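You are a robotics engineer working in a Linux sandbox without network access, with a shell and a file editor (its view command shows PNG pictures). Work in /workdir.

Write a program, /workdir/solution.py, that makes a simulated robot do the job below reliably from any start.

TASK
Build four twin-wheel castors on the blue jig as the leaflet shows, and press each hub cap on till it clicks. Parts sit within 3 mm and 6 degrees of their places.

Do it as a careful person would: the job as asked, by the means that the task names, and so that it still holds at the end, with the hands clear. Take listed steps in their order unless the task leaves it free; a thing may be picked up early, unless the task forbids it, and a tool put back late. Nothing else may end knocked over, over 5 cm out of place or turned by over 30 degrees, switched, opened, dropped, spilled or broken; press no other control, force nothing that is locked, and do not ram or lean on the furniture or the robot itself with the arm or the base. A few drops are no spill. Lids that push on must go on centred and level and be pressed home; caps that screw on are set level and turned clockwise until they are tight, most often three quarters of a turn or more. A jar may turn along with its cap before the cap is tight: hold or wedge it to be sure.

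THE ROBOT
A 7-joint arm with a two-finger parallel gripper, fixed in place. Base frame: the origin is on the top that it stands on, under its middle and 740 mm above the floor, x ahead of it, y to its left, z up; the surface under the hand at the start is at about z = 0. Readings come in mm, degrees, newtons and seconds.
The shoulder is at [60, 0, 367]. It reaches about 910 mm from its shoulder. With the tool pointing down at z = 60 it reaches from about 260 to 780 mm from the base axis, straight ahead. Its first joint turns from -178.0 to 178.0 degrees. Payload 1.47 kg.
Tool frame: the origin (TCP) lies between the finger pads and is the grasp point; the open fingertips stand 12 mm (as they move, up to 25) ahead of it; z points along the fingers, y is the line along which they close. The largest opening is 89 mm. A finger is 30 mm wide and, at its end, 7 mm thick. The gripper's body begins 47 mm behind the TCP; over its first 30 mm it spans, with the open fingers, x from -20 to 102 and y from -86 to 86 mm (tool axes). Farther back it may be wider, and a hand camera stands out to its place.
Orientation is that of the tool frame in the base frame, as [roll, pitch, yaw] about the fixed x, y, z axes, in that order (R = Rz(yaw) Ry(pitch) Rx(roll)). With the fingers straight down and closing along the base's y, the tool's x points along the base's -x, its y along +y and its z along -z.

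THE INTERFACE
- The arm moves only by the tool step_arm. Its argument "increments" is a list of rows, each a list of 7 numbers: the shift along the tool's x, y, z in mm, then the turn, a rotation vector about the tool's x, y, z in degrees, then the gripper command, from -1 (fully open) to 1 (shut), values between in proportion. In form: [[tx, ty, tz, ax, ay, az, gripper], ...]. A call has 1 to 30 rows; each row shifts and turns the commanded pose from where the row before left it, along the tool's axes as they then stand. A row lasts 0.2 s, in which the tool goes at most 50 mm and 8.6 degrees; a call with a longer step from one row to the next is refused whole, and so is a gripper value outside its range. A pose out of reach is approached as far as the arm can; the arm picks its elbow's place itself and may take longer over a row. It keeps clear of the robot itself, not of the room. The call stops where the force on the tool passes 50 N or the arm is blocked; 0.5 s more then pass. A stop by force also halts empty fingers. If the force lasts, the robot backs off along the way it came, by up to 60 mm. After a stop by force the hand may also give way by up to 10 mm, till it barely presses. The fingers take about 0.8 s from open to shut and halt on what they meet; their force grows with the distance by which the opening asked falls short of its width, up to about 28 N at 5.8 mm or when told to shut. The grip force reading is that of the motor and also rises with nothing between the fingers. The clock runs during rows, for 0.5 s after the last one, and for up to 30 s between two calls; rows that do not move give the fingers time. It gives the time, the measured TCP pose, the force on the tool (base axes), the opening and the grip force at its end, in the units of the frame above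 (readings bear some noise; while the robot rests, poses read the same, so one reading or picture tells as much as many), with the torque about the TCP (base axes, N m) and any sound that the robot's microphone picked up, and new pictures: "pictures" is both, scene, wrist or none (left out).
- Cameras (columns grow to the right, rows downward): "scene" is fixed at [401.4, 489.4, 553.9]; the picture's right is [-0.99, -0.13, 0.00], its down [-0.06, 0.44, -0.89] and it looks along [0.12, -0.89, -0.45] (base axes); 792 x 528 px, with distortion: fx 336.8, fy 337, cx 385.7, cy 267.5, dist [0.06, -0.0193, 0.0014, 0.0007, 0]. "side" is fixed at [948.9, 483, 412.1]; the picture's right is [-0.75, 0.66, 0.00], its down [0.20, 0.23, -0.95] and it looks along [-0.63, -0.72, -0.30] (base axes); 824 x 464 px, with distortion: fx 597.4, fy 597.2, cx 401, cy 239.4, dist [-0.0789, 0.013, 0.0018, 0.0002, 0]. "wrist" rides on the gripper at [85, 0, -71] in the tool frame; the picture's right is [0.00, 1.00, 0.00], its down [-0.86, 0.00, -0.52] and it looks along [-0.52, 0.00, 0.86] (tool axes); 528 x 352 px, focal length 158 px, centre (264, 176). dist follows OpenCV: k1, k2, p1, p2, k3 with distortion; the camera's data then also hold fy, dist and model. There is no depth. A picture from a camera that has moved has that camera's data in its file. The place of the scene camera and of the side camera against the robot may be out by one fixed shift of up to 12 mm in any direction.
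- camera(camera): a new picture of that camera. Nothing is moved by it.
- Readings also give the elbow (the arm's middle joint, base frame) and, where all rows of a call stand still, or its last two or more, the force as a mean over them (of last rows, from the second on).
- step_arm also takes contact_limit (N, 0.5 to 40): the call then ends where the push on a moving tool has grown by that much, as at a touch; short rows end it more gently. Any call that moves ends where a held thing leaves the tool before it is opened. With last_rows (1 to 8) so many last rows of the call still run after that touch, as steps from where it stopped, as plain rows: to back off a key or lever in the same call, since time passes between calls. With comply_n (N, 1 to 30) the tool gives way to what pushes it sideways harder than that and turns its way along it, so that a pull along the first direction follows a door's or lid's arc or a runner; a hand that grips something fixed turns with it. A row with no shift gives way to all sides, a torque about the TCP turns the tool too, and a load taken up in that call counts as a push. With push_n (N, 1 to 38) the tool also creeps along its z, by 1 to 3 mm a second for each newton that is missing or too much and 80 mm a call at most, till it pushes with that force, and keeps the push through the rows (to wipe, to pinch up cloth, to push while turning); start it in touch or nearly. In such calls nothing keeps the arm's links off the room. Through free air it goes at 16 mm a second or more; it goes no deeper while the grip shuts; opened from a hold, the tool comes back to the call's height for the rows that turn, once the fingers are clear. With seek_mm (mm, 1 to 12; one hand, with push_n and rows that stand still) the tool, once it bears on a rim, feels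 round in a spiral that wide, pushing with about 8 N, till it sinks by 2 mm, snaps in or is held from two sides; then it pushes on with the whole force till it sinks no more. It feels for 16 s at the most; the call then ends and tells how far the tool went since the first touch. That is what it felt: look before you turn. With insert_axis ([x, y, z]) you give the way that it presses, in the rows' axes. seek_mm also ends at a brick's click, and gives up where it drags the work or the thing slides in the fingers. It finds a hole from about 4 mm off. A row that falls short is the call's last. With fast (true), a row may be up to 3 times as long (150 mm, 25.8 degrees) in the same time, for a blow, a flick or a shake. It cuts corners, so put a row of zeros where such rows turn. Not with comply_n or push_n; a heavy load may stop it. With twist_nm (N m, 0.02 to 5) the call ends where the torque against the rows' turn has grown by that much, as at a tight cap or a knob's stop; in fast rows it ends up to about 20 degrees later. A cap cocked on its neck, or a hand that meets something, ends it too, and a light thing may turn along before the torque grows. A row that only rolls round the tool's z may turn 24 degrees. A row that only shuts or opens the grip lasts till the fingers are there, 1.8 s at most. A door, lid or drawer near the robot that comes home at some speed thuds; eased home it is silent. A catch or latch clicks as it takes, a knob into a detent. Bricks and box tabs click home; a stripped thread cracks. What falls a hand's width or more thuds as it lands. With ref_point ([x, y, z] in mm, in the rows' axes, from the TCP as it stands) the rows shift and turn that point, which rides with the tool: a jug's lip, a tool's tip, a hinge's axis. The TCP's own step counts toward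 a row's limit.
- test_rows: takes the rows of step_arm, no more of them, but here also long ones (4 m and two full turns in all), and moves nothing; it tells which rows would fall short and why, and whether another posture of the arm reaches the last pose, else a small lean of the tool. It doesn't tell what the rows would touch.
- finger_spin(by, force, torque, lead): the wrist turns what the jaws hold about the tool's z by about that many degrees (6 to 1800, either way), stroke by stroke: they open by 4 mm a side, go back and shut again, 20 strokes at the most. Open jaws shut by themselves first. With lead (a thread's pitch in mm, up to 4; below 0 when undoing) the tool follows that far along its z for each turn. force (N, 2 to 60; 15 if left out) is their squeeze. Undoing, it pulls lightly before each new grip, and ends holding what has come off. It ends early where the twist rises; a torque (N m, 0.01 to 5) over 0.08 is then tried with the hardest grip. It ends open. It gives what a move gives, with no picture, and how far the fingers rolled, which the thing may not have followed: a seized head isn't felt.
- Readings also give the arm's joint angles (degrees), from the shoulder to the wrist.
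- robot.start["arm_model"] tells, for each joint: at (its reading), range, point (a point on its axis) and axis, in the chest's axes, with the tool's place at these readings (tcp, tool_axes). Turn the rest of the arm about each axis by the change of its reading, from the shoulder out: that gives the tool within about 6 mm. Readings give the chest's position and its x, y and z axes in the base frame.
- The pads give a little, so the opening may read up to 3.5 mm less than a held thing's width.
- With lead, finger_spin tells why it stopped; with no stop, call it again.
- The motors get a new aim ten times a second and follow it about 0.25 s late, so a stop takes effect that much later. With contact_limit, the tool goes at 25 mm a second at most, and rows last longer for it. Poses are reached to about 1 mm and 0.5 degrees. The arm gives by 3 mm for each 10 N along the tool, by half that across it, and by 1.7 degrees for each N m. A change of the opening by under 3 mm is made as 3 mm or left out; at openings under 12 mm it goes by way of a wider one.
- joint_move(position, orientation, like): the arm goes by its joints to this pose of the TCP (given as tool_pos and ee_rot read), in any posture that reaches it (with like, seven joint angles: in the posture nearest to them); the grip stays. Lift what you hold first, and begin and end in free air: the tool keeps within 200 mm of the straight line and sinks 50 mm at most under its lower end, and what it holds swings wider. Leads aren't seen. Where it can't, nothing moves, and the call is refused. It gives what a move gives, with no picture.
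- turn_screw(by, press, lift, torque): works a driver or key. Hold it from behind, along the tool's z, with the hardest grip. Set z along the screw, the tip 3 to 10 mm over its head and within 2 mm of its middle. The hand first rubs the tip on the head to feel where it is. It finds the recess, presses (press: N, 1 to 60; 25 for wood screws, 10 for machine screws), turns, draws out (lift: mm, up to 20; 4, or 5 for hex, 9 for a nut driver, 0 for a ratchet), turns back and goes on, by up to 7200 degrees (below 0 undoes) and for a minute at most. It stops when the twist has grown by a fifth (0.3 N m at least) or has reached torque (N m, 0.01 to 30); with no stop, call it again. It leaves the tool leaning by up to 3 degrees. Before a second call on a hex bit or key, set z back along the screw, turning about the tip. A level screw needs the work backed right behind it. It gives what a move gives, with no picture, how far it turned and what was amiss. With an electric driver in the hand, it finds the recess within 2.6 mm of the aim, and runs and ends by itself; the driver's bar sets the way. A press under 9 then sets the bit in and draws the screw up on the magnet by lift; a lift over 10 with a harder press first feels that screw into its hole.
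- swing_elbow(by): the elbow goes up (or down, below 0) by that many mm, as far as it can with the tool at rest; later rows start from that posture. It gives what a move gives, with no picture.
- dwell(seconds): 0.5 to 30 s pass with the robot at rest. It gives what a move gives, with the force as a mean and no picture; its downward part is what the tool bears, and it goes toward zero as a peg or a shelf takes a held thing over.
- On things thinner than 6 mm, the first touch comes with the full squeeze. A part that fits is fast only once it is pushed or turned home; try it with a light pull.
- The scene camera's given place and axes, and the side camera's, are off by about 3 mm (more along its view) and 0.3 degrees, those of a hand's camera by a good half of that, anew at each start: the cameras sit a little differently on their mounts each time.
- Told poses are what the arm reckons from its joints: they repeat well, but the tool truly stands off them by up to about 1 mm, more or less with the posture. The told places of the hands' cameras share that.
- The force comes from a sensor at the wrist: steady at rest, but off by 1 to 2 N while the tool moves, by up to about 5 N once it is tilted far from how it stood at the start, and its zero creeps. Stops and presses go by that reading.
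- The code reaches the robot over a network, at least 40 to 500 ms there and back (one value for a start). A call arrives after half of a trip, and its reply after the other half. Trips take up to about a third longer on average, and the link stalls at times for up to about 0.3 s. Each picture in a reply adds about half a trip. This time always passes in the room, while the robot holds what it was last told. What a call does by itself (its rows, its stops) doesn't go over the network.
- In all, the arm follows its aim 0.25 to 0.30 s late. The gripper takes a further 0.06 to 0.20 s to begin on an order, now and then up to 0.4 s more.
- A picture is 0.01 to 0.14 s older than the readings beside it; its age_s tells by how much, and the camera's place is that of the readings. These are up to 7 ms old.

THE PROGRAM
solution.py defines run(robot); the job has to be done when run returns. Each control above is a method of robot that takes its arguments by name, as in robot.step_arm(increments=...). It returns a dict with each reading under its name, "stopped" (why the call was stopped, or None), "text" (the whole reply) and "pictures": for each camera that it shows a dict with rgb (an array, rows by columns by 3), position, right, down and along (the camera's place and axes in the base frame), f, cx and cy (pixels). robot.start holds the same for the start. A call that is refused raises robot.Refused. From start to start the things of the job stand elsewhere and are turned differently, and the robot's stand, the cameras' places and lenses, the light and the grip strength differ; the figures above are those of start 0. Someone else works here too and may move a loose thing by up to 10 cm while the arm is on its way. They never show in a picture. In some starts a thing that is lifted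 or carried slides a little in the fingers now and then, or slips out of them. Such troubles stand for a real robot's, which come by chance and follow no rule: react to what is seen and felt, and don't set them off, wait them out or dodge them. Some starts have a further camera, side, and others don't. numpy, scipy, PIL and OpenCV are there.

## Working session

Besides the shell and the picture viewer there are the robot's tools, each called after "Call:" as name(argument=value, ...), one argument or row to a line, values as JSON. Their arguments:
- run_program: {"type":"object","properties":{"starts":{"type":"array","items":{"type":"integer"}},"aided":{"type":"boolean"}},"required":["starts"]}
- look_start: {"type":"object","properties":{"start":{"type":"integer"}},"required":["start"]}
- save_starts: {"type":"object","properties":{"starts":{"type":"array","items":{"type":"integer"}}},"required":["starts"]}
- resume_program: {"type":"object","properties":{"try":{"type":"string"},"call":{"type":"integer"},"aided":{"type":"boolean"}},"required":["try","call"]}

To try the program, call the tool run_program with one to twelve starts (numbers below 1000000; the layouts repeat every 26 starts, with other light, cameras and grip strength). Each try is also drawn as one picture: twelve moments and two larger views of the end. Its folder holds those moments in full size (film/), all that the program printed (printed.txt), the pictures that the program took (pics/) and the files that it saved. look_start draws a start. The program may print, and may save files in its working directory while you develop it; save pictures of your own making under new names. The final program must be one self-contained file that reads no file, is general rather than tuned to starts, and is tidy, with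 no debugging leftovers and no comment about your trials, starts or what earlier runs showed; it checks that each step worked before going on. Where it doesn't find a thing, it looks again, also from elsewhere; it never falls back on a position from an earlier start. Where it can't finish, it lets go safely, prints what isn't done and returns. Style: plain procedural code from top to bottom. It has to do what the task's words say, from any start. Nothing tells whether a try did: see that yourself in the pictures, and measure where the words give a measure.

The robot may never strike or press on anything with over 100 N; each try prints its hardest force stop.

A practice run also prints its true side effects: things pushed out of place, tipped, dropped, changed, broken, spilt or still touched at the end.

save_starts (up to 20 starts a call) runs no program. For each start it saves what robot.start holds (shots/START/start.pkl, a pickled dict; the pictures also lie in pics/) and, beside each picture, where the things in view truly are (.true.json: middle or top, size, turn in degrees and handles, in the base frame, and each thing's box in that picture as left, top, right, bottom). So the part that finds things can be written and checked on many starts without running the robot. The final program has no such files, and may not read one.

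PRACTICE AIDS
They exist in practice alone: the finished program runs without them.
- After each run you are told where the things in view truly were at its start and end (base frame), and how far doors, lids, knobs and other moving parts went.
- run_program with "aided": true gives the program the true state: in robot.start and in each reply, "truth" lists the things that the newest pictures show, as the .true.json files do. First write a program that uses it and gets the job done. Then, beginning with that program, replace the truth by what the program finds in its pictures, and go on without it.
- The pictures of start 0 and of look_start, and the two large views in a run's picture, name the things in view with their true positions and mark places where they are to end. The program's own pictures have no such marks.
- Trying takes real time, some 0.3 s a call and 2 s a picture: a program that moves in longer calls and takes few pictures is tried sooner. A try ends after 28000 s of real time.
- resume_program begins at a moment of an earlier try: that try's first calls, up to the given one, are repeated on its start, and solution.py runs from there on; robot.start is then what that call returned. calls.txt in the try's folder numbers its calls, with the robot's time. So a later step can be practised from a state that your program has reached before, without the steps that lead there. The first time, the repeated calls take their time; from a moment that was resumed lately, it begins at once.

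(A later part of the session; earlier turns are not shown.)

```bash
cd /workdir/dev; cat p3_vision.py
```

```text
# ---------------------------------------------------------------- pictures

def edge_field(light):
    """Twice the direction of each pixel's edge, as a vector that is about 1 long where the edge is clear."""
    across, down = cv2.Scharr(light, -1, 1, 0) / 32, cv2.Scharr(light, -1, 0, 1) / 32
    field = np.dstack([(across ** 2 - down ** 2).sum(axis=2), 2 * (across * down).sum(axis=2)])
    return field / ((across ** 2 + down ** 2).sum(axis=2) + 0.05 ** 2)[..., None]


def make_view(picture):
    """A picture with its camera's pose and its edge field."""
    pose = frame(picture["position"])
    left, _, right = np.linalg.svd(np.array([picture["right"], picture["down"], picture["along"]], float).T)
    pose[:3, :3] = left @ right
    image = picture["rgb"].astype(np.float32)
    return {"pose": pose, "image": image, "field": edge_field(np.log(cv2.GaussianBlur(image, (0, 0), 0.6) + 15)),
            "focal": np.array([picture["f"], picture.get("fy", picture["f"])]), "hand": [],
            "centre": np.array([picture["cx"], picture["cy"]]), "dist": picture.get("dist", np.zeros(5))}


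def look():
    """A view from the hand's camera, with its mount corrected and the hand's own parts noted."""
    view = make_view(world["robot"].camera(camera="wrist")["pictures"]["wrist"])
    view["pose"] = view["pose"] @ world["camera_fix"]
    opening = world["reply"]["finger_gap"]
    view["hand"] = placed(PALM + fingers(opening) + knuckles(opening), world["tool"])
    return view


def project(view, points):
    local = within(view["pose"], points)
    x, y = np.moveaxis(local[..., :2] / np.maximum(local[..., 2:], 1e-3), -1, 0)
    if np.any(view["dist"]):
        k1, k2, p1, p2, k3 = view["dist"]
        r = np.minimum(x * x + y * y, 3)
        gain = 1 + r * (k1 + r * (k2 + r * k3))
        x, y = x * gain + 2 * p1 * x * y + p2 * (r + 2 * x * x), y * gain + 2 * p2 * x * y + p1 * (r + 2 * y * y)
    return np.stack([x, y], axis=-1) * view["focal"] + view["centre"] - 0.5


def in_picture(view, pixels, border=3):
    return ((pixels > border) & (pixels < np.array(view["image"].shape[1::-1]) - 1 - border)).all(axis=-1)


def sample(image, pixels):
    pixels = np.clip(pixels, -10, 5000).astype(np.float32)
    flat = pixels.reshape(-1, pixels.shape[-2], 2)
    return cv2.remap(image, flat, None, cv2.INTER_LINEAR).reshape(pixels.shape[:-1] + image.shape[2:])


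def outline(kind, eye):
    """Points and directions of the edges that a shape shows to an eye, all in the shape's own frame."""
    points, tangents, up = [], [], np.array([0.0, 0, 1])
    for solid in SHAPES[kind]:
        half, fillet, spot = solid["half"], solid["fillet"], within(solid["pose"], eye)
        edges = []
        if solid["round"]:
            outward = circle(half[0], 3)
            along = np.cross(up, outward)
            for end in (-1, 1):
                core = outward * (half[0] - fillet) + end * up * (half[2] - fillet)
                normal = unit(np.cross(along, spot - core))
                normal *= np.sign(np.sum(normal * outward, axis=1))[:, None]
                keep = (end * normal[:, 2] > 0) | (fillet == 0)
                edges.append(((core + fillet * normal)[keep], along[keep]))
            opening = np.degrees(np.arccos(half[0] / max(length(spot[:2]), half[0])))
            heights = np.arange(fillet + 1.5 - half[2], half[2] - fillet, 3) if opening else np.zeros(0)
            for angle in np.radians(heading(spot) + np.array([-opening, opening])):
                side = half * (np.cos(angle), np.sin(angle), 0) + np.outer(heights, up)
                edges.append((side, np.broadcast_to(up, side.shape)))
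        else:
            for turn in about("z", np.arange(0, 360, 90))[:, :3, :3]:
                rim = grid(np.arange(4 - half[0], half[0], 6), [half[1]], [half[2]])
                edges.append((rim @ turn.T, np.broadcast_to(turn[:, 0], rim.shape)))
        for edge, along in edges:
            points.append(carried(solid["pose"], edge))
            tangents.append(along @ solid["pose"][:3, :3].T)
    for centre, radius in MARKS[kind]:
        outward = circle(radius, 3)
        points.append(outward * radius + centre)
        tangents.append(np.cross(up, outward))
    points, tangents = np.vstack(points), np.vstack(tangents)
    seen = ~hidden_by(SHAPES[kind], eye, points)
    return points[seen], tangents[seen]


def expected_edges(kind, pose, view, blockers):
    """The edges of a shape that a view should show: points, their pixels and the pixels' normals."""
    eye = view["pose"][:3, 3]
    points, tangents = outline(kind, within(pose, eye))
    points, tangents = carried(pose, points), tangents @ pose[:3, :3].T
    pixels = project(view, points)
    normals = unit(project(view, points + 0.2 * tangents) - pixels)[:, ::-1] * (1, -1)
    seen = np.flatnonzero(in_picture(view, pixels) & ~hidden_by(view["hand"] + blockers, eye, points))
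    seen = seen[np.unique(np.floor(pixels[seen] / 2) @ (1, 1000), return_index=True)[1]]
    return points[seen], pixels[seen], normals[seen]


def agreement(kind, pose, views, blockers, shifts=np.zeros((1, 3))):
    """How many expected edge points the views bear out, at each of some shifts of the pose, and of how many."""
    total, count = np.zeros(len(shifts)), 0
    for view in views:
        points, _, normals = expected_edges(kind, pose, view, blockers)
        if len(points):
            field = sample(view["field"], project(view, points + shifts[:, None]))
            double = np.column_stack([normals[:, 0] ** 2 - normals[:, 1] ** 2, 2 * normals[:, 0] * normals[:, 1]])
            total += np.sum(field * double, axis=(1, 2))
            count += len(points)
    return total, count


def match(kind, pose, views, blockers):
    """How well the views agree with a shape at a pose, from about 0 to 1."""
    total, count = agreement(kind, pose, views, blockers)
    return total[0] / (count + 8)


def edge_misses(kind, pose, view, blockers, reach):
    """For each expected edge point: how it moves its pixel, how far off the picture's edge lies, a weight."""
    points, pixels, normals = expected_edges(kind, pose, view, blockers)
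    if not len(points):
        return points, points, np.zeros(0), np.zeros(0)
    offsets = np.arange(-reach, reach + 0.01, 0.25)
    sideways = normals[:, None, ::-1] * (1, -1)
    probes = pixels[:, None] + np.arange(-reach - 0.75, reach + 0.76, 0.25)[:, None] * normals[:, None]
    colours = sum(sample(view["image"], probes + side * sideways) for side in (-1, 0, 1)) / 3
    contrast = length(colours[:, 6:] - colours[:, :-6])
    peak = (contrast >= np.roll(contrast, 1, axis=1)) & (contrast >= np.roll(contrast, -1, axis=1))
    peak[:, [0, -1]] = False
    merit = peak * contrast * np.exp(-0.5 * (1.5 * offsets / reach) ** 2)
    best, rows = np.clip(merit.argmax(axis=1), 1, len(offsets) - 2), np.arange(len(points))
    before, top, after = (contrast[rows, best + step] for step in (-1, 0, 1))
    miss = offsets[best] + 0.25 * np.clip((after - before) / np.maximum(4 * top - 2 * (before + after), 1e-6), -1, 1)
    strength = (top / (colours.mean(axis=(1, 2)) + 15)) ** 2
    weight = peak.any(axis=1) * strength / (strength + 0.15 ** 2) / (1 + (3 * miss / reach) ** 2)
    lever = np.stack([np.sum((project(view, points + 0.1 * axis) - pixels) * normals, axis=1) / 0.1
                      for axis in np.eye(3)], axis=1)
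    return points, lever, miss, weight


def effect_of_nudge(pivot, points, lever):
    """How shifts and turns along the pivot's axes move edge pixels."""
    return np.hstack([lever @ pivot[:3, :3], np.radians(np.cross(points - pivot[:3, 3], lever) @ pivot[:3, :3])])


def refine(kind, pose, views, blockers, spread, axes=np.eye(4), reaches=(3, 2.5, 2, 1.5, 1.5, 1.5)):
    """Fits a shape's pose to the views' edges; spread tells how far it may shift and turn along the axes."""
    pivot = axes.copy()
    pivot[:3, 3] = middle_of(kind, pose)
    rest, change = np.linalg.inv(pivot) @ pose, np.zeros(6)
    stiffness = 1 / np.square(np.maximum(spread, 1e-4))
    for reach in reaches:
        normal, pull = np.diag(stiffness), -stiffness * change
        for view in views:
            points, lever, miss, weight = edge_misses(kind, pose, view, blockers, reach)
            effect = effect_of_nudge(pivot @ frame(change[:3]), points, lever)
            normal, pull = normal + (effect.T * weight) @ effect, pull + (effect.T * weight) @ miss
        change = change + np.linalg.solve(normal, pull)
        pose = pivot @ frame(change[:3], change[3:]) @ rest
    return pose


def best_match(kind, poses, views, blockers, shifts=np.zeros((1, 3))):
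    """Of some poses, each tried at all the shifts, the one that explains most: its evidence and the pose."""
    evidence = np.array([total - 0.25 * count for total, count in
                         (agreement(kind, pose, views, blockers, shifts) for pose in poses)])
    which, shift = np.unravel_index(evidence.argmax(), evidence.shape)
    return evidence.max(), frame(shifts[shift]) @ poses[which]


def level_shifts(reach, step):
    steps = np.arange(-int(reach / step), int(reach / step) + 1) * step
    return grid(steps, steps, [0])


def look_at(target, distance, side=None, twists=range(-150, 151, 30)):
    """A list with one view of a point from about that far, taken with the hand above all parts; empty if there is none.

    The camera looks from above, or aslant from a side, which is an angle against the way out from the base.
    """
    twist, pitch, angle, farther = grid(twists, (-30, -15, 0, 15, 30, 45), (15, 25, 35), (0, 30)).T
    bearing = heading(target[:2] - BASE_AXIS)
    poses = about("z", bearing + twist) @ DOWN @ about("y", pitch)
    sight = (poses @ about("y", -angle))[:, :3, 2]
    eyes = target - (distance + farther)[:, None] * sight
    poses[:, :3, 3] = eyes - poses[:, :3, :3] @ CAMERA_MOUNT[:3, 3]
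    wanted = (np.eye(4) if side is None else about("z", bearing + side) @ about("y", 35))[:3, 2]
    change = np.abs(polar(poses)[:, 3] - polar(world["aim"])[3])
    cost = 57 * length(sight + wanted) + 0.3 * (np.abs(pitch) + angle + farther) + 0.05 * change
    good = reachable(poses) & (room_for_hand(poses, FULL_OPENING, obstacles() + [PART_ZONE]) > 13)
    for index in np.argsort(cost):
        if good[index] and not hidden_by(STAND + furniture(), eyes[index], target[None])[0] \
                and route(world["aim"], poses[index], world["reply"]["finger_gap"]):
            travel(poses[index])
            return [look()]
    return []


# ---------------------------------------------------------------- finding the jig

def rough_bench(views):
    """The bench frame from where the views show a blue square amid a wooden board, or None."""
    step, size = 5, 400
    spots = np.dstack([*np.meshgrid(*[(np.arange(size) - size / 2) * step] * 2), np.full((size, size), 17.0)])
    votes, seen = np.zeros((size, size, 2), np.float32), np.zeros((size, size, 1), np.float32)
    for view in views:
        pixels = project(view, spots)
        visible = in_picture(view, pixels) & (length(spots[..., :2]) < 900)
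        red, green, blue = np.moveaxis(np.log(sample(view["image"], pixels) + 10), -1, 0)
        if visible.any():
            warmth = red - blue - np.median((red - blue)[visible])
            teal = green - blue - np.median((green - blue)[visible]) > -0.1
            votes += np.dstack([(warmth < -0.35) & ~teal, (warmth > 0.25) & (warmth < 1.0)]) * visible[..., None]
            seen += visible[..., None]
    votes /= np.maximum(seen, 1)
    best, bench = 0.12, None
    for yaw in range(0, 180, 3):
        turned = cv2.warpAffine(votes, cv2.getRotationMatrix2D((size / 2, size / 2), yaw, 1), (size, size))
        blue = cv2.blur(turned[..., 0], (int(2 * JIG_HALF / step) + 1,) * 2)
        score = blue * cv2.blur(turned[..., 1], tuple(int(2 * half / step) + 1 for half in BOARD_HALF))
        if score.max() > best:
            best, bench = score.max(), about("z", yaw) @ frame((*spots.reshape(-1, 3)[score.argmax(), :2], 0))
    if bench is not None and bench[:2, 0] @ (bench[:2, 3] - BASE_AXIS) < 0:
        bench = bench @ about("z", 180)
    return bench


def calibrate(views):
    """Fits the jig's place together with the small error in the mount of the hand's camera, by the pockets."""
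    stiffness = 1 / np.square([5, 5, 1e-4, 1e-4, 1e-4, 2, 1.5, 1.5, 2, 0.15, 0.15, 0.15])
    bench, fix = world["bench"], world["camera_fix"]
    told = [view["pose"] @ np.linalg.inv(fix) for view in views]
    change = np.concatenate([np.zeros(6), fix[:3, 3], turn_of(fix)])
    for reach in (3, 3, 2, 1.5, 1.5, 1.5):
        normal, pull = np.diag(stiffness), -stiffness * change
        for view, pocket in itertools.product(views, world["bench"] @ frame(POCKETS)):
            if sharpness(view, carried(pocket, 14 * circle(1, 1))).min() > 0.2:
                points, lever, miss, weight = edge_misses("pocket", pocket, view, [], reach)
                effect = np.hstack([effect_of_nudge(bench, points, lever), -effect_of_nudge(view["pose"], points, lever)])
                normal, pull = normal + 0.5 * (effect.T * weight) @ effect, pull + 0.5 * (effect.T * weight) @ miss
        change = change + np.linalg.solve(normal, pull)
        world["bench"], world["camera_fix"] = bench @ frame(change[:3], change[3:6]), frame(change[6:9], change[9:])
        for view, pose in zip(views, told):
            view["pose"] = pose @ world["camera_fix"]


def find_jig():
    """Locates the jig and calibrates the hand's camera on it. Returns the views that were taken."""
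    views = [make_view(picture) for picture in world["robot"].start["pictures"].values()]
    move(gate(world["aim"], 360, (330, 420)))
    for bearing in (None, 0, -50, 50, -100, 100):
        if bearing is not None:
            take_posture(from_polar(np.array([bearing, 380, 360, 0, 0, 0])))
            views.append(look())
        bench = rough_bench(views)
        if bench is None:
            continue
        world["bench"], middle = bench, bench[:3, 3] + (0, 0, JIG_TOP)
        take_posture(from_polar(np.array([heading(middle[:2] - BASE_AXIS), 380, 360, 0, 0, 0])))
        close = [view for twist in (-90, 0, 90) for view in look_at(middle, 240, None, (twist - 30, twist, twist + 30))]
        turned = bench @ about("z", np.arange(-6, 6.1, 1))
        bench = best_match("jig", turned, close, STAND, level_shifts(30, 2))[1]
        world["bench"] = refine("jig", bench, close, STAND, (5, 5, 0, 0, 0, 2))
        if match("jig", world["bench"], close, STAND) > 0.45:
            calibrate(close)
            return close
        del world["bench"]
        views += close
    raise RuntimeError("the jig was not found")


def survey_views(rows, ends):
    """Views from above of the board and the table round it, in rows along the board."""
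    targets = carried(world["bench"], grid(rows, np.linspace(-ends, ends, 6), [BOARD_TOP]))
    targets = targets[np.argsort(heading(targets[:, :2] - BASE_AXIS))]
    return [view for target in targets for view in look_at(gate(frame(target), 0, (150, 740))[:3, 3], 230)]


def begin(robot):
    start = robot.start
    world.clear()
    world.update(robot=robot, arm={key: np.array(value) for key, value in start["arm_model"].items()},
                 chest=start["chest position"], camera_fix=np.eye(4), opening=FULL_OPENING, held=None, heard="",
                 loose=[], failed=[], stacks=[[] for _ in POCKETS], rest_force=np.zeros(3))
    take_reply(start)
    world["aim"] = world["tool"]
```

```bash
cd /workdir/dev; cat p4_parts.py
```

```text
# ---------------------------------------------------------------- finding the parts

def floor_at(points, margin=0):
    """Height of the table, the board or the jig under points; board and jig count as wider by the margin."""
    offset = np.abs(within(world["bench"], points)[..., :2]) - margin
    return np.select([(offset < JIG_HALF).all(axis=-1), (offset < BOARD_HALF).all(axis=-1)], [JIG_TOP, BOARD_TOP], 0.0)


def settled(kind, pose):
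    """The pose let down until the part touches what is under it."""
    points = carried(pose, skin(SHAPES[kind], 3))
    return raised(pose, np.max(floor_at(points) - points[:, 2]))


def middle_of(kind, pose):
    return carried(pose, MIDDLES[kind])[..., 0, :]


def blockers_round(spot, but=None):
    """What may hide a spot from the camera."""
    near = [part for part in known_parts(but) if length(part["pose"][:3, 3] - spot) < 130]
    return STAND + floors()[1:] + furniture() + solids_of(near)


def sharpness(view, points):
    """How finely a view shows level things at points; 0 where it does not show them."""
    flat = points.reshape(-1, 3)
    eye = view["pose"][:3, 3]
    seen = in_picture(view, project(view, flat), 8) & ~hidden_by(view["hand"] + STAND + furniture(), eye, flat)
    return (seen * 200 ** 2 * unit(eye - flat)[:, 2] ** 2 / length(eye - flat) ** 2).reshape(points.shape[:-1])


def best_views(views, spot, count=4):
    merits = np.array([sharpness(view, spot + 12 * circle(1, 1)).mean() for view in views])
    return [views[index] for index in np.argsort(-merits)[:count] if merits[index] > max(0.08, 0.25 * merits.max())]


def edge_map(views):
    """Spots on a level grid over the bench and the edge field that the views agree on there."""
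    step = 1.5
    across, along = np.meshgrid(np.arange(-440, 260, step), np.arange(-570, 570, step))
    spots = carried(world["bench"], np.dstack([across, along, np.full_like(along, 14)]))
    total, weights = 0, 0.01
    for view in views:
        weight = cv2.erode(sharpness(view, spots[::4, ::4]), np.ones((3, 3)))
        weight = cv2.resize(weight, along.shape[::-1])[..., None]
        light = np.log(cv2.GaussianBlur(sample(view["image"], project(view, spots)), (0, 0), 0.7) + 15)
        total, weights = total + weight ** 2 * edge_field(light), weights + weight ** 2
    return spots, (total / weights).astype(np.float32), step


def likely_spots(views):
    """For small discs, large discs and short rods: where the views seem to show one, the likeliest first."""
    spots, field, step = edge_map(views)
    x, y = np.meshgrid(*[np.arange(-40, 41) * step] * 2)
    radius, angle = np.hypot(x, y), np.arctan2(y, x)

    def response(mask, direction):
        kernels = (mask * np.cos(2 * direction), mask * np.sin(2 * direction))
        return sum(cv2.filter2D(field[..., index], -1, kernels[index] / mask.sum()) for index in (0, 1))

    def disc(inner, outer):
        sectors = [response((radius > inner) & (radius < outer) & (np.cos(2 * (angle - turn)) > 0.5), angle)
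                   for turn in np.radians([0, 45, 90, 135])]
        return (np.min(sectors, axis=0) + np.mean(sectors, axis=0)) / 2

    def rod(turn):
        along, across = x * np.cos(turn) + y * np.sin(turn), y * np.cos(turn) - x * np.sin(turn)
        middle, *ends = (response((np.abs(along - shift) < half) & (np.abs(across) < wide), turn + np.pi / 2)
                         for shift, half, wide in ((0, 24, 7), (-51, 9, 24), (51, 9, 24)))
        return middle - 3 * np.maximum(np.max(ends, axis=0), 0)

    found = {}
    rods = np.max([rod(turn) for turn in np.radians(np.arange(0, 180, 15))], axis=0)
    for name, score, least in (("small", disc(8, 14), 0.13), ("large", disc(19, 27), 0.2), ("rod", rods, 0.15)):
        peaks = (score == cv2.dilate(score, np.ones((21, 21)))) & (score > least)
        found[name] = spots[peaks][np.argsort(-score[peaks])]
    return found


def resting_poses(kind, spot, attitude):
    """Groups of poses in which a part may rest with its middle over a spot: upright, lying or overturned."""
    radius = SHAPES[kind][0]["half"][0]
    centred = frame(np.negative(MIDDLES[kind]))
    if attitude == "lying":
        turns = about("z", np.arange(0, 360, 10)) @ about("y", PIN_LYING if kind == "pin" else 90)
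        return [np.array([settled(kind, frame(spot) @ turn @ centred) for turn in turns])]
    turns = about("z", np.arange(0, 360, 45 if kind == "body" else 360)) @ about("x", 180 * (attitude == "overturned"))
    ring = circle(radius + 4, 3)
    floors = floor_at(spot + ring * (radius + 4))
    groups = [frame((*spot[:2], floor + MIDDLES[kind][2])) @ turns @ centred for floor in np.unique(floors)]
    if len(groups) > 1 and kind != "pin":
        axis = np.cross(unit(floors @ ring), (0, 0, 1))
        for tilt in (30, 42, 54) if kind == "cap" else (13, 20):
            groups.append(np.array([settled(kind, frame(spot, tilt * axis) @ turn @ centred) for turn in turns]))
    return groups


def is_flat(pose):
    return abs(pose[2, 2]) > 0.99999


def can_rest(kind, pose):
    """Whether a part would stay in a pose, neither sunk in what is under it nor hanging over it."""
    if not is_flat(pose):
        return abs(settled(kind, pose)[2, 3] - pose[2, 3]) < 3.5 and 7 < tilt_of(pose) < 173
    middle, ring = middle_of(kind, pose), circle(30, 3)
    underside = middle[2] - MIDDLES[kind][2]
    return all(abs(floor_at(middle + ring * radius).max() - underside) < 1
               for radius in (3, SHAPES[kind][0]["half"][0] - 3.5))


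def refit(kind, pose, views, blockers):
    """A resting part's pose, fitted closely: a flat one stays flat on its floor."""
    if is_flat(pose):
        return refine(kind, pose, views, blockers, (4, 4, 0, 0, 0, 10 * (kind == "body")))
    return refine(kind, pose, views, blockers, (4, 4, 0.3, 0.3, 0.3, 10) if kind == "pin" else (4, 4, 2, 8, 8, 10))


def light_at(view, pose, radii, level):
    """The logarithm of a view's brightness on circles round a part's bore."""
    points = carried(pose, np.vstack([radius * circle(radius, 1) for radius in radii]) + (0, 0, level))
    return np.log(sample(view["image"], project(view, points)).mean(axis=1) + 15)


def has_plain_top(pose, views):
    """Whether the views show an even face, with neither bore nor pin, where the top of a cap would be."""
    return np.median([light_at(view, pose, (0.5, 2, 4, 6, 8), CAP_HEIGHT).std() for view in views]) < 0.09


def is_right_way_up(pose, views):
    """Whether the faces of a cap that the views see are as its pose says: a dark bore below and none on top."""
    for view in views:
        facing = unit(within(pose, view["pose"][:3, 3]) - MIDDLES["cap"])[2]
        middle, ring = (light_at(view, pose, [radius], CAP_HEIGHT * (facing > 0)).mean() for radius in (1.5, 7.5))
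        if abs(facing) > 0.4 and (ring - middle > 0.2) != (facing < 0):
            return False
    return True


def warmth_at(view, points):
    """How much redder than blue a view is at those of some points that it shows."""
    pixels = project(view, points)
    light = np.log(sample(view["image"], pixels) + 10)
    return (light[:, 0] - light[:, 2])[in_picture(view, pixels) & ~hidden_by(view["hand"] + STAND, view["pose"][:3, 3], points)]


def colour_match(kind, pose, views):
    """From 0 to 1, whether a cap at a pose is grey as it should be, not wooden or blue. Other parts pass."""
    if kind != "cap":
        return 1
    board = carried(world["bench"], grid(np.arange(-130, 131, 20), np.outer((-1, 1), range(100, 361, 20)).ravel(), [BOARD_TOP]))
    core = carried(pose, np.vstack([radius * circle(radius, 2) + (0, 0, z) for radius, z in grid((3, 6, 8.5), (3, 6, 9))]))
    shades = [warmth_at(view, core) - np.median(wood) for view in views if len(wood := warmth_at(view, board))]
    shades = np.concatenate(shades + [[-0.4]])
    return min(1, np.mean((shades > -0.58) & (shades < -0.17)) / 0.8) ** 2


def part_at(spot, kinds, attitudes, views):
    """The part that best explains what the views show at a spot, with a score and whether it is beyond doubt."""
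    views, blockers = best_views(views, spot), blockers_round(spot)
    fits = []
    for kind, attitude in itertools.product(kinds, attitudes):
        for poses in resting_poses(kind, spot, attitude) if attitude in ATTITUDES[kind] else []:
            pose = refit(kind, best_match(kind, poses, views, blockers, level_shifts(8, 2))[1], views, blockers)
            if kind == "body":
                turned = pose @ about("z", np.arange(0, 360, 4))
                pose = refit(kind, best_match(kind, turned, views, blockers)[1], views, blockers)
            belief = (1 if is_flat(pose) else 0.93) * (1 if can_rest(kind, pose) else 0.6)
            belief *= (0.93 if attitude == "overturned" else 1) * colour_match(kind, pose, views)
            belief *= 0.5 if kind == "cap" and not is_right_way_up(pose, views) else 1
            total, count = agreement(kind, pose, views, blockers)
            fits.append(((total[0] - (0.1 if kind == "cap" and len(kinds) == 1 else 0.25) * count) * belief, kind, pose))
    evidence, kind, pose = max(fits, key=lambda fit: fit[0])
    rival = max([fit[0] for fit in fits if fit[1] != kind], default=0)
    score = match(kind, pose, views, blockers) * colour_match(kind, pose, views)
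    plain = is_flat(pose) and pose[2, 2] > 0 and score > 0.5 or kind == "wheel" and score > 0.6
    plain = plain and (kind != "cap" or has_plain_top(pose, views))
    return {"kind": kind, "pose": pose, "score": score, "sure": plain and rival < 0.85 * evidence}


def is_free(spot):
    """Whether a spot is neither in a known part or the furniture nor in a pocket."""
    solids = STAND + furniture() + solids_of(known_parts())
    pockets = carried(world["bench"], POCKETS)
    return distance_to(solids, spot[None])[0] > 5 and length((pockets - spot)[:, :2]).min() > 12


def lacking(kind):
    return len(POCKETS) * STEPS.count(kind) - sum(part["kind"] == kind for part in known_parts())


def is_wanted(part):
    return lacking(part["kind"]) > 0 and is_free(middle_of(part["kind"], part["pose"]))


def best_first(parts):
    return sorted(parts, key=lambda part: -part["score"])


def find_parts(views):
    """Notes the lacking parts that the views show clearly and returns those that they only hint at."""
    spots, doubts = likely_spots(views), []
    for shape, kinds, attitudes in (("large", ("wheel", "body"), ("upright", "overturned")),
                                    ("small", ("cap", "pin"), ("upright",)), ("rod", ("pin", "wheel"), ("lying",))):
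        if not any(lacking(kind) for kind in kinds):
            continue
        kinds = [kind for kind in kinds if lacking(kind) or shape != "rod"]
        free = [spot for spot in spots[shape] if is_free(spot)][:14]
        for part in best_first([part_at(spot, kinds, attitudes, views) for spot in free]):
            if part["sure"] and is_wanted(part):
                world["loose"].append(part)
            elif part["score"] > (0.12 if part["kind"] == "cap" else 0.2):
                doubts.append(part)
    return doubts


def views_round(spot):
    """Close views of a spot from three sides."""
    views = [view for side in (-120, 0, 120) for view in look_at(spot, 170, side)]
    if not views:
        raise RuntimeError("a place cannot be looked at")
    return views


def inspected(doubt):
    """What lies at a doubtful part's place, judged from close by."""
    spot = middle_of(doubt["kind"], doubt["pose"])
    views = views_round(spot)
    if doubt["kind"] == "pin" and tilt_of(doubt["pose"]) > 45:
        return part_at(spot, ["pin"], ["lying"], views)
    if doubt["kind"] in ("wheel", "body"):
        return part_at(spot, ["wheel", "body"], ["upright", "lying", "overturned"], views)
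    part = part_at(spot, ["cap", "pin"], ["upright"], views)
    return part if part["kind"] == "pin" else part_at(spot, ["cap"], ATTITUDES["cap"], views)


def take_stock(views, setbacks):
    """Finds the loose parts anew: on and near the board and, if some are lacking, farther out on the table."""
    world["loose"], faint = [], []
    for rows, ends in (((-150, 60), 400), ((-290, -40), 520)):
        if any(lacking(kind) for kind in GRIPS):
            views = views + survey_views(rows, ends - 30 * (setbacks % 3))
            limit = len(faint) + 6
            for doubt in best_first(find_parts(views)):
                spot = middle_of(doubt["kind"], doubt["pose"])
                if len(faint) < limit and is_wanted(doubt) and distance_to(solids_of(faint), spot[None])[0] > 0:
                    part = inspected(doubt)
                    (world["loose"] if part["score"] > 0.4 and is_wanted(part) else faint).append(part)
    for part in faint:
        part["score"] -= 0.03 * sum(length((failed - part["pose"])[:3, 3]) < 50 for failed in world["failed"])
    for part in best_first(faint):
        if part["score"] > (0.17 if part["kind"] == "cap" else 0.28) and is_wanted(part):
            world["loose"].append(part)
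```

```bash
cd /workdir/dev; cat p5_grasp.py
```

```text
# ---------------------------------------------------------------- planning how to take and place a part

def grips_for(kind):
    """Tool poses in a part's frame, closing across its bore; a label for alike ones; how well the pads hold."""
    width, heights, side = GRIPS[kind]
    height, pitch, offset, depth = grid(heights, range(-150, 151, 10), (0, -4, 4, -8, 8, -11, 11), np.arange(2, 8.1, 0.75)).T
    tip = tip_depth(width)
    grips = frame(np.outer(height, (0, 0, 1))) @ DOWN @ about("y", pitch)
    grips = grips @ frame(np.column_stack([-offset, 0 * offset, depth - tip]))
    x, _, z = np.moveaxis(carried(np.linalg.inv(grips), grid([0], [0], np.arange(*side, 0.25))), -1, 0)
    hold = 0.25 * np.sum((np.abs(x) < 14.5) & (z < tip - 1.5), axis=1)
    label = pitch + 1000 * height * (np.abs(pitch) > 45)
    return grips, label, np.minimum(hold, 16) - 0.1 * np.abs(offset) + 0.05 * height * (hold > 12)


def tips_over_floor(poses, width):
    """Least height of the fingertips over what is under them."""
    tips = grid(np.linspace(-1, 1, 5) * FINGER_HALF_WIDTH, np.outer((-1, 1), width / 2 + np.array([0, 7, 14])).ravel(),
                [tip_depth(width)])
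    tips = carried(poses, tips)
    return np.min(tips[..., 2] - floor_at(tips, 3), axis=-1)


def way_out(pick):
    """Poses by which the hand leaves a pick, or comes to it: a short way straight up, then back along the fingers."""
    lifted = raised(pick, 10)
    return np.stack([pick, lifted, lifted @ frame((0, 0, -18)), lifted @ frame((0, 0, -36))])


def way_up(poses, rise):
    return np.stack([raised(poses, height) for height in np.linspace(0, rise, 4)])


def cost_of_way(poses, opening, parts):
    """For ways of a few poses each: a cost that grows with lean and tightness, infinite where one is blocked."""
    cost = np.full(poses.shape[1], np.inf)
    good = np.flatnonzero(reachable(poses[0])) if len(cost) else []
    if len(good):
        poses, solids = poses[:, good], STAND + furniture() + solids_of(parts)
        room = np.min([room_for_hand(step, opening, solids, 12) for step in poses], axis=0)
        clear = (room > 2.6) & reachable(poses[-1]) & (room_for_hand(poses[0], opening, floors(), 5) > 2)
        twist, lean = polar(poses[0])[:, 3], 180 - tilt_of(poses[0])
        effort = 0.3 * lean + 0.005 * lean ** 2 + 40 / np.maximum(room, 1) + (twist / 70) ** 2
        cost[good] = np.where(clear, effort, np.inf)
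    return cost


def turns_of(kind, pose):
    """The turns about a resting part's bore at which the fingers may close on it."""
    downhill = 0 if is_flat(pose) else heading(pose[2, :2])
    return about("z", BODY_YAWS if kind == "body" else downhill + np.arange(0, 360, 15))


def can_grip(kind, poses, steepest):
    """Which tool poses close about level, lean by no more than steepest and keep the fingertips off the floor."""
    usable = (np.abs(poses[..., 2, 1]) < 0.2) & (180 - tilt_of(poses) < steepest + 1)
    if usable.any():
        usable[usable] = tips_over_floor(poses[usable], GRIPS[kind][0]) > 2.4
    return usable


def failures_like(picks):
    """How many picks that went wrong were much like each of these."""
    changes = [np.linalg.inv(failed) @ picks for failed in world["failed"]]
    return sum((length(change[:, :3, 3]) < 25) & (length(turn_of(change)) < 25) for change in changes)


def plan_transfer(part, goals, rise, steepest):
    """The best grip (tool pose in the part's frame) and pose that bring a part to one of some goals, or None.

    The hand comes down to the goal from a height of rise, leaning by no more than steepest.
    """
    kind, opening = part["kind"], GRIPS[part["kind"]][0] + CLEARANCE
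    grips, label, hold = grips_for(kind)
    turns = turns_of(kind, part["pose"])
    picks = part["pose"] @ turns[:, None] @ grips
    possible = can_grip(kind, picks, 72) & (hold >= 3.3)
    ends = np.concatenate([goal @ turns_of(kind, goal) for goal in goals])
    can_place = np.zeros((len(ends), len(grips)), bool)
    wanted = possible.any(axis=0)
    can_place[:, wanted] = can_grip(kind, ends[:, None] @ grips[wanted], steepest)
    possible &= can_place.any(axis=0)
    options = [(row, np.argmax(hold * choice)) for row in range(len(turns)) for value in np.unique(label)
               if (choice := possible[row] & (label == value)).any()]
    if not options:
        return None
    rows, columns = np.transpose(options)
    costs = cost_of_way(way_out(picks[rows, columns]), opening, known_parts())
    costs += 80 / hold[columns] + 20 * failures_like(picks[rows, columns])
    best, plan, place_costs = np.inf, None, {}
    for cost, row, column in sorted(zip(costs, rows, columns)):
        if cost + 3 >= best:
            break
        if column not in place_costs:
            place_costs[column] = np.full(len(ends), np.inf)
            ways = way_up(ends[can_place[:, column]] @ grips[column], rise)
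            place_costs[column][can_place[:, column]] = cost_of_way(ways, opening, known_parts(part))
        fitting = (np.arange(len(ends)) % len(turns) == row) | (kind != "body")
        totals = np.where(fitting, cost + place_costs[column], np.inf)
        if totals.min() < best and route(world["aim"], way_out(picks[row, column])[-1], opening):
            best, goal = totals.min(), ends[totals.argmin()] @ np.linalg.inv(turns[row])
            plan = {"part": part, "grip": turns[row] @ grips[column], "goal": goal, "cost": best}
    return plan


def seat_of(place, level):
    """Pose of the part at a level of the stack on one of the jig's pockets, in line with the pin if that is in."""
    pocket, stack = POCKETS[place], world["stacks"][place]
    seat = world["bench"] @ frame((*pocket[:2], SEATS[level]), (0, 0, 0 if pocket[0] > 0 else 180))
    if stack and level:
        seat[:2, 3] = stack[0]["pose"][:2, 3]
    return seat


def free_places(part):
    """A few level places in easy reach, roomy and not far from a part, where it can be set down."""
    spots = carried(world["bench"], grid(np.arange(-280, 101, 20), np.arange(-500, 501, 20), [0]))
    spots[:, 2] = floor_at(spots)
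    level = np.ptp(floor_at(spots[:, None] + 45 * circle(20, 5)), axis=1) == 0
    solids = STAND + furniture() + floors()[2:] + solids_of(known_parts(part))
    room = np.minimum(distance_to(solids, spots + (0, 0, 12), 110.0), distance_to(solids, spots + (0, 0, 70), 110.0))
    radius = length(spots[:, :2] - BASE_AXIS)
    merit = room - 0.1 * length(spots - part["pose"][:3, 3]) - 0.15 * np.abs(radius - 450)
    merit[~level | (room < 45) | (radius < 260) | (radius > 620)] = -np.inf
    places = []
    while len(places) < 5 and merit.max() > -np.inf:
        places.append(spots[merit.argmax()])
        merit[length(spots - places[-1]) < 100] = -np.inf
    return places


def standing_goals(kind, spot):
    """Poses from which a part comes to stand on a spot: upright, or so little aslant that it rights itself."""
    turns = frame(spot) @ about("z", np.arange(0, 360, 45))
    if kind == "body":
        return list(turns)
    return [turns[0]] + [settled(kind, turn @ about("y", 15 if kind == "pin" else 30)) for turn in turns]


def lying_goals(kind, spot):
    """Poses in which a part lies on a spot with its top toward the robot, so that it can be stood up next."""
    poses = resting_poses(kind, spot, "lying")[0]
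    return list(poses[np.argsort(np.abs(wrapped(heading(poses[:, :2, 2]) - heading(BASE_AXIS - spot[:2]))))[[0, 7, 8]]])


def plan_staging(part):
    """A plan that sets an awkward part down where it is easier to take: upright or, failing that, on its side."""
    kind, places = part["kind"], free_places(part)
    for goals_at in (standing_goals, lying_goals) if "lying" in ATTITUDES[kind] else (standing_goals,):
        goals = [goal for spot in places for goal in goals_at(kind, spot)]
        goals = [goal for goal in goals if length((goal - part["pose"])[:3, 3]) > 60 or goal[:3, 2] @ part["pose"][:3, 2] < 0.8]
        plan = plan_transfer(part, goals, 40, 66) if goals else None
        if plan is not None:
            return plan
    return None
```

```bash
cd /workdir/dev; cat p6_work.py
```

```text
# ---------------------------------------------------------------- handling one part

def push():
    """The force on the tool beyond what it read in free air."""
    return np.array(world["reply"]["force"]) - world["rest_force"]


def check_neighbours(view, but):
    """Makes sure that the known parts which a view shows well are still in their places."""
    for part in world["loose"]:
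        kind, pose = part["kind"], part["pose"]
        spot = middle_of(kind, pose)
        if part is but or sharpness(view, spot + 25 * circle(1, 1)).min() < 0.7:
            continue
        total, count = agreement(kind, pose, [view], blockers_round(spot, part), level_shifts(2, 1))
        note('neighbour', kind, count, round(total.max() / max(count, 1), 2)) if total.max() < 0.3 * count else 0  #D
        if count > 30 and total.max() < 0.13 * count:
            raise RuntimeError(f"a {kind} is no longer where it was")


def track(part, view):
    """Brings a loose part's pose up to date from a close view. Tells whether the part is as it was."""
    kind, old = part["kind"], part["pose"]
    blockers = blockers_round(old[:3, 3], part)
    if is_flat(old):
        turns = old @ about("z", np.arange(-24, 25, 4) if kind == "body" else [0])
        pose = refit(kind, best_match(kind, turns, [view], blockers, level_shifts(6, 1.5))[1], [view], blockers)
    else:
        pose = refine(kind, old, [view], blockers, (1, 1, 0.2, 1, 1, 1.5))
    score, change = match(kind, pose, [view], blockers) * colour_match(kind, pose, [view]), np.linalg.inv(old) @ pose
    note('track', kind, round(score, 2), (pose - old)[:3, 3].round(1), turn_of(change).round(1), view=view, fit=(kind, pose))  #D
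    if score < (0.5 if kind in ("wheel", "body") else 0.25 if kind == "pin" else 0.1):
        raise RuntimeError(f"the {kind} is no longer where it was")
    part["pose"] = pose
    return length(change[:3, 3]) < 3 and length(turn_of(change)) < 6


def close_on(part):
    """Shuts the fingers on a part and notes how it sits between them."""
    kind, pose = part["kind"], np.linalg.inv(world["tool"]) @ part["pose"]
    pose[1, 3] -= middle_of(kind, pose)[1]
    set_opening(0)
    note('grip', kind, world['reply']['finger_gap'], world['reply']['finger_force'], push().round(1))  #D
    if abs(world["reply"]["finger_gap"] - GRIPS[kind][0]) > 4:
        raise RuntimeError(f"the fingers did not close on the {kind}")
    world["held"] = {"kind": kind, "pose": pose}


def pick(plan):
    """Takes the plan's part after a fresh look at it. Returns False, with the hand empty, if the plan is outdated."""
    part, grip = plan["part"], plan["grip"]
    world["failed"].append(part["pose"] @ grip)
    set_opening(GRIPS[part["kind"]][0] + CLEARANCE)
    travel(way_out(part["pose"] @ grip)[-1])
    view = look()
    check_neighbours(view, part)
    unmoved = track(part, view)
    if unmoved:
        way = way_out(part["pose"] @ grip)
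        deeper = 2.5 if part["kind"] == "pin" and not is_flat(part["pose"]) else 0
        move(way[-1])
        if not (move(way[1], 10, contact_limit=8) and move(raised(way[0], -deeper), 1.5, contact_limit=4)):
            note('met', (world['tool'] - way[0])[:3, 3].round(1))  #D
            if (world["tool"] - way[0])[2, 3] > 3:
                raise RuntimeError(f"the hand met something on the way to the {part['kind']}")
            move(raised(world["aim"], 1))
        close_on(part)
        world["loose"] = [other for other in world["loose"] if other is not part]
        follow(np.concatenate([line(way[0], way[1], 5), line(way[1], way[-1], 12)]))
    world["failed"].pop()
    return unmoved


def measure_held(view, felt):
    """Brings the held part's pose up to date, in case it has turned between the pads or, unless felt, slid down."""
    kind, tool = world["held"]["kind"], world["tool"]
    old, axes = held_pose(), about("z", heading(tool[:3, 1]) - 90)
    turns, depth = 3 * (kind == "body"), 0 if felt else 30 if kind == "pin" else 10
    if kind == "body":
        old = best_match(kind, old @ about("z", np.arange(-16, 17, 4)), [view], [], level_shifts(1, 1))[1]
    pose = refine(kind, old, [view], [], (1, 0.4, 0, 0.3, 1, turns), axes)
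    s0 = match(kind, pose, [view], []); p0 = slid = pose  #D
    if kind != "cap":
        pivot = tool @ frame((0, 0, tip_depth(world["reply"]["finger_gap"]) - 5))
        swung = pivot @ about("y", np.arange(-30, 31, 3)) @ np.linalg.inv(pivot) @ old
        slid = best_match(kind, swung, [view], [], grid([0], [0], np.arange(-depth, 1)))[1]
        slid = refine(kind, slid, [view], [], (1, 0.4, 0 if felt else 1, 0.3, 3, turns), axes)
        if match(kind, slid, [view], []) > match(kind, pose, [view], []) + 0.08:
            pose = slid
    note('held', kind, np.round([s0, match(kind, slid, [view], [])], 2), *[((p - old)[:3, 3] @ axes[:3, :3]).round(1) for p in (p0, slid)], *[(turn_of(p @ np.linalg.inv(old)) @ axes[:3, :3]).round(1) for p in (p0, slid)], 'SLID' * (pose is not p0), view=view, fit=(kind, pose))  #D
    world["held"]["pose"] = np.linalg.inv(tool) @ pose


def tool_for(goal):
    """The tool pose at which the held part is at a goal."""
    return goal @ np.linalg.inv(world["held"]["pose"])


def held_pose():
    return world["tool"] @ world["held"]["pose"]


def hover(goal, height, felt=False):
    """Brings the held part to a height over its goal and looks how it sits in the hand. Returns the view."""
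    travel(raised(tool_for(goal), height))
    view = look()
    measure_held(view, felt)
    travel(raised(tool_for(goal), height))
    return view


def note_touch(level):
    """Corrects the held part's height in the hand, now that its underside touches something at a known level."""
    world["held"]["pose"] = np.linalg.inv(world["tool"]) @ raised(held_pose(), level - held_pose()[2, 3])


def let_go(rise):
    """Opens the fingers and draws them up and away."""
    width = GRIPS[world["held"]["kind"]][0]
    world["held"] = None
    set_opening(width + CLEARANCE)
    follow(np.concatenate([line(world["aim"], raised(world["aim"], 12), 6),
                           line(raised(world["aim"], 12), raised(world["aim"], rise), 15)]))


def set_down(goal):
    """Lowers the held part from where it hangs over a free place until it touches, and lets go."""
    if move(raised(tool_for(goal), 9), 3, contact_limit=4):
        move(raised(tool_for(goal), -3), 1.2, contact_limit=3)
    note('down', (held_pose() - goal)[:3, 3].round(1))  #D
    let_go(45)


def feel_height(goal, aside, level):
    """Touches the held part, a little aside of its goal, on something of known level, to learn how low it hangs."""
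    pose = frame(aside * tool_for(goal)[:3, 1] + (0, 0, level - goal[2, 3])) @ goal
    move(raised(tool_for(pose), held_pose()[2, 3] - level))
    if move(raised(tool_for(pose), 7), 4, contact_limit=4) and move(raised(tool_for(pose), -5), 1, contact_limit=3):
        raise RuntimeError(f"the {world['held']['kind']} met nothing where it should")
    note('feel', (held_pose() - pose)[:3, 3].round(1), push().round(1))  #D
    note_touch(level)
    move(raised(world["aim"], 8))


def seat_pin(goal):
    """Lowers the held pin's head into a pocket. Where it meets the rim, the torque tells which way to go."""
    hover(goal, 40)
    for _ in range(3):
        feel_height(goal, 5, JIG_TOP)
        view = hover(goal, 40, felt=True)
        pocket = refine("pocket", goal, [view], placed(SHAPES["pin"], held_pose()), (1, 1, 0, 0, 0, 0))
        note('pocket', (pocket - goal)[:2, 3].round(2), round(match('pocket', pocket, [view], []), 2), view=view, fit=('pocket', pocket))  #D
        aim = tool_for(pocket)
        for _ in range(5):
            move(raised(aim, 7), 12)
            world["rest_force"], rest_torque = np.array(world["reply"]["force"]), np.array(world["reply"]["wrist_torque"])
            follow([*line(world["aim"], raised(aim, 1), 2), raised(aim, 1), raised(aim, 1)])
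            head = held_pose()[:3, 3]
            torque = 1000 * (world["reply"]["wrist_torque"] - rest_torque) - np.cross(head - world["tool"][:3, 3], push())
            note('tap', (held_pose() - pocket)[:3, 3].round(2), 'F', push().round(1), 'c', (np.cross((0, 0, 1), torque) / max(push()[2], 1)).round())  #D
            if head[2] < POCKET_FLOOR + 2.3:
                move(raised(world["aim"], -2), 1, contact_limit=3)
                note('seated', (held_pose() - pocket)[:3, 3].round(2), push().round(1))  #D
                return
            aim = frame((head - pocket[:3, 3]) * (1, 1, 0) - 1.1 * unit(np.cross((0, 0, 1), torque))) @ tool_for(pocket)
            move(raised(world["aim"], 6))
    raise RuntimeError("the pin did not go into its pocket")


def thread(goal):
    """Lowers the held wheel, body or cap over the pin until it rests at its goal. After a miss it tries beside."""
    kind, above = world["held"]["kind"], PIN_TOP + 12 - goal[2, 3]
    felt = kind == "cap"
    if felt:
        hover(goal, above)
        feel_height(goal, 8, PIN_TOP)
    for offset in [(0, 0, 0), (0, 0, 0), *(2 * circle(1, 1)[::2])]:
        hover(frame(offset) @ goal, above, felt)
        aim = frame(offset) @ tool_for(goal)
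        if move(raised(aim, max(above - 24, -3)), 1.5, contact_limit=5):
            move(raised(aim, -3), 3, contact_limit=5)
        note('thread', kind, (held_pose() - goal)[:3, 3].round(1), push().round(1), world['reply']['stopped'] is not None, world['heard'])  #D
        if (held_pose() - goal)[2, 3] < (4 if kind == "cap" else 8):
            return
        if not felt and abs(held_pose()[2, 3] - PIN_TOP) < 6:
            note_touch(PIN_TOP)
            felt = True
        move(raised(aim, above), 5)
    raise RuntimeError(f"the {kind} did not go onto the pin")


def press(cap):
    """Presses a cap home with the shut fingertips, harder step by step, until it clicks."""
    top = cap["pose"][:3, 3] + (0, 0, 12)
    twist, pitch = grid(range(-150, 151, 30), (0, -10, 10, -20, 20)).T
    poses = frame(top) @ about("z", heading(top[:2] - BASE_AXIS) + twist) @ DOWN @ about("y", pitch)
    poses = poses @ frame(np.column_stack([np.sign(pitch) * (FINGER_HALF_WIDTH - 1.5), 0 * pitch, 0 * pitch - tip_depth(0)]))
    costs = cost_of_way(way_up(raised(poses, 8), 17), 0, [])
    pose = poses[np.argmin(costs + 3 * (pitch != 0) + 0.02 * np.abs(twist - polar(world["aim"])[3]))]
    set_opening(0)
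    travel(raised(pose, 20))
    move(raised(pose, -6), 1.5, contact_limit=4)
    height = (world["tool"] - pose)[2, 3]
    note('touch', (world['tool'] - pose)[:3, 3].round(1), push().round(1), 'lean', round(180 - tilt_of(pose)))  #D
    while abs(height) < 4 and "snap" not in world["heard"] and push()[2] < 41 and (world["aim"] - pose)[2, 3] > -20:
        drift = (pose - world["tool"])[:3, 3] * (0.5, 0.5, 0)
        follow([frame(drift + (0, 0, -1.5)) @ world["aim"]])
    note('press', (world['tool'] - pose)[:3, 3].round(1), (world['aim'] - pose)[:3, 3].round(1), push().round(1), world['heard'])  #D
    cap["clicked"] = "snap" in world["heard"]
    move(raised(pose, 45), 8)
    if not cap["clicked"]:
        raise RuntimeError("the cap did not click")


# ---------------------------------------------------------------- the job

def fit_on_pin(kind, pose, views, blockers, turns):
    """A stacked part near a pose, fitted to the views; a body is tried at each of the turns about its pin."""
    pose = best_match(kind, pose @ about("z", turns if kind == "body" else [0]), views, blockers)[1]
    return {"kind": kind, "pose": refine(kind, pose, views, blockers, (1, 1, 0, 0, 0, 10 * (kind == "body")))}


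def seen_stack(place, views):
    """The parts that are on one of the jig's pockets, going by which stack explains the views best."""
    known = world["stacks"][place]
    around = STAND + solids_of(sum([stack for stack in world["stacks"] if stack is not known], []))
    parts = known[:-1]
    for level in range(len(parts), len(STEPS)):
        parts.append(fit_on_pin(STEPS[level], seat_of(place, level), views, around + solids_of(parts), range(-40, 41, 4)))
    evidence = np.zeros(len(STEPS))
    for height in range(1, len(STEPS)):
        for part in parts[:height]:
            others = solids_of([other for other in parts[:height] if other is not part])
            total, count = agreement(part["kind"], part["pose"], views, around + others)
            evidence[height] += total[0] - 0.3 * count
    capped = evidence.argmax() == len(STEPS) - 1 and has_plain_top(parts[-1]["pose"], views)
    top = parts[max(evidence.argmax() + capped - 1, 0)]  #D
    note('check', len(known), '->', evidence.argmax() + capped, evidence.round(), (top['pose'] - seat_of(place, 0))[:2, 3].round(1), turn_of(np.linalg.inv(seat_of(place, 0)) @ top['pose'])[2].round(1), view=views[-1], fit=(top['kind'], top['pose']))  #D
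    return parts[:evidence.argmax() + capped]


def align_body(place):
    """Turns the body on top of a stack about its pin until its stem points as the leaflet shows."""
    stack, seat = world["stacks"][place], seat_of(place, STEPS.index("body"))
    for attempt in range(4):
        views = views_round(seat[:3, 3])
        body = stack[-1] = fit_on_pin("body", seat, views, blockers_round(seat[:3, 3], stack[-1]), range(0, 360, 4))
        error = turn_of(np.linalg.inv(seat) @ body["pose"])[2]
        note('align', place, error.round(1), view=views[-1], fit=('body', body['pose']))  #D
        if abs(error) < 2.5 + 0.5 * attempt:
            return
        plan = plan_transfer(body, [body["pose"] @ about("z", -np.clip(error, -60, 60))], 45, 30)
        if plan is None:
            break
        set_opening(GRIPS["body"][0] + CLEARANCE)
        travel(raised(body["pose"] @ plan["grip"], 45))
        if not move(raised(body["pose"] @ plan["grip"], 2), 3, contact_limit=5):
            break
        close_on(body)
        measure_held(look(), felt=True)
        turn = turn_of(np.linalg.inv(held_pose()) @ plan["goal"])[2]
        follow(held_pose() @ about("z", np.linspace(0, turn, 13)) @ np.linalg.inv(world["held"]["pose"]))
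        let_go(45)
    raise RuntimeError("a stem does not point as it should")


def stage(parts):
    """Moves one of some awkward parts to where it is easier to take, and looks how it lies there."""
    plan = next(filter(None, map(plan_staging, parts)), None)
    if plan is None:
        raise RuntimeError(f"no {parts[0]['kind']} can be reached")
    kind, goal = plan["part"]["kind"], plan["goal"]
    note('STAGE', kind, plan['part']['pose'][:3, 3].round(), round(tilt_of(plan['part']['pose'])), 'cost', round(plan['cost'], 1), polar(plan['part']['pose'] @ plan['grip'])[3:].round(), goal[:3, 3].round(), round(tilt_of(goal)), polar(goal @ plan['grip'])[3:].round())  #D
    if pick(plan):
        travel(raised(tool_for(goal), 40))
        set_down(goal)
        part = {"kind": kind, "pose": goal if tilt_of(goal) > 45 else settled(kind, frame(goal[:3, 3]))}
        world["loose"].append(part)
        seen = inspected(part)
        if seen["kind"] != kind or seen["score"] < 0.3:
            raise RuntimeError(f"the {kind} did not stay where it was set down")
        part.update(seen)


def add_part(place):
    """Brings the next part of the leaflet onto one stack."""
    stack = world["stacks"][place]
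    kind, seat = STEPS[len(stack)], seat_of(place, len(stack))
    rise = 40 if kind == "pin" else PIN_TOP + 12 - seat[2, 3]
    for _ in range(7):
        parts = [part for part in world["loose"] if part["kind"] == kind]
        if not parts:
            raise RuntimeError(f"no {kind} was found")
        parts.sort(key=lambda part: length((part["pose"] - seat)[:3, 3]))
        plan = next(filter(None, (plan_transfer(part, [seat], rise, 30) for part in parts if tilt_of(part["pose"]) < 25)), None)
        if plan is not None: note('PLAN', place, kind, plan['part']['pose'][:3, 3].round(), 'cost', round(plan['cost'], 1), polar(plan['part']['pose'] @ plan['grip'])[3:].round(), polar(plan['goal'] @ plan['grip'])[3:].round(), round(heading(plan['grip'][:2, 1]) + 90))  #D
        if plan is None:
            stage(parts)
        elif pick(plan):
            world["heard"] = ""
            (seat_pin if kind == "pin" else thread)(plan["goal"])
            let_go(max(rise, 45))
            seen = seen_stack(place, [look()])
            if len(seen) <= len(stack):
                raise RuntimeError(f"the {kind} is not on its place")
            stack.append(seen[len(stack)])
            return
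    raise RuntimeError(f"no {kind} could be taken")


def put_aside():
    """Sets the held part down on a free place or, if there is none, on what is under it."""
    part = {"kind": world["held"]["kind"], "pose": held_pose()}
    turned = about("z", np.arange(0, 360, 15)) @ frame(-middle_of(part["kind"], part["pose"])) @ part["pose"]
    for spot in free_places(part):
        goals = np.array([settled(part["kind"], frame(spot) @ pose) for pose in turned])
        costs = cost_of_way(way_up(raised(tool_for(goals), 2), 40), GRIPS[part["kind"]][0] + CLEARANCE, known_parts())
        goal = goals[costs.argmin()]
        if costs.min() < np.inf and route(world["aim"], raised(tool_for(goal), 40), world["reply"]["finger_gap"]):
            travel(raised(tool_for(goal), 40))
            break
    else:
        goal = settled(part["kind"], part["pose"])
    set_down(goal)


def free_hand():
    """Empties the hand and lifts it clear of the parts."""
    world["aim"], held, gap = world["tool"], world["held"], world["reply"]["finger_gap"]
    if held is None or abs(gap - GRIPS[held["kind"]][0]) > 6:
        world["held"] = None
        set_opening(min(gap + 8, FULL_OPENING))
    move(raised(world["aim"], max(150 - world["aim"][2, 3], 0)), 5, contact_limit=20)
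    move(gate(world["aim"], 0, (280, 640)), 10, contact_limit=20)
    if world["held"] is not None:
        put_aside()
        move(raised(world["aim"], 60))


def unfinished():
    """The places whose castor is not complete, the least advanced first."""
    places = [place for place, stack in enumerate(world["stacks"]) if not (stack and stack[-1].get("clicked"))]
    return sorted(places, key=lambda place: len(world["stacks"][place]) % len(STEPS))


def look_over(setbacks):
    """Finds out what is on the jig and where the loose parts are."""
    set_opening(FULL_OPENING)
    views = [] if "bench" in world else find_jig()
    for place in sorted(unfinished()) if setbacks else []:
        level = min(len(world["stacks"][place]), len(STEPS) - 1)
        world["stacks"][place] = seen_stack(place, views_round(seat_of(place, level)[:3, 3]))
    take_stock(views, setbacks)


def build():
    """Does the steps that are left, each on all four castors before the next."""
    while unfinished():
        place = unfinished()[0]
        stack = world["stacks"][place]
        if stack and stack[-1]["kind"] == "body":
            align_body(place)
        if len(stack) < len(STEPS):
            add_part(place)
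        else:
            press(stack[-1])


def run(robot):
    begin(robot)
    fruitless, most_built = 0, 0
    for setbacks in range(24):
        try:
            if setbacks:
                free_hand()
            if fruitless >= 5 or setbacks >= 20:
                break
            if unfinished():
                look_over(setbacks)
                build()
                free_hand()
            break
        except (RuntimeError, ValueError, robot.Refused) as trouble:
            print(f"Setback: {trouble}.")
            note('TROUBLE', repr(trouble), __import__('traceback').format_exc() if isinstance(trouble, ValueError) else '')  #D
            built = len(sum(world["stacks"], []))
            fruitless, most_built = 1 if built > most_built else fruitless + 1, max(built, most_built)
    for place in sorted(unfinished()):
        missing = STEPS[len(world["stacks"][place]):] or ["the click of its cap"]
        print(f"Not done: castor {place + 1} lacks {', '.join(missing)}.")
    if not unfinished():
        print("All four castors are built.")


def note(*words, **extra): print(*words)  #D
```

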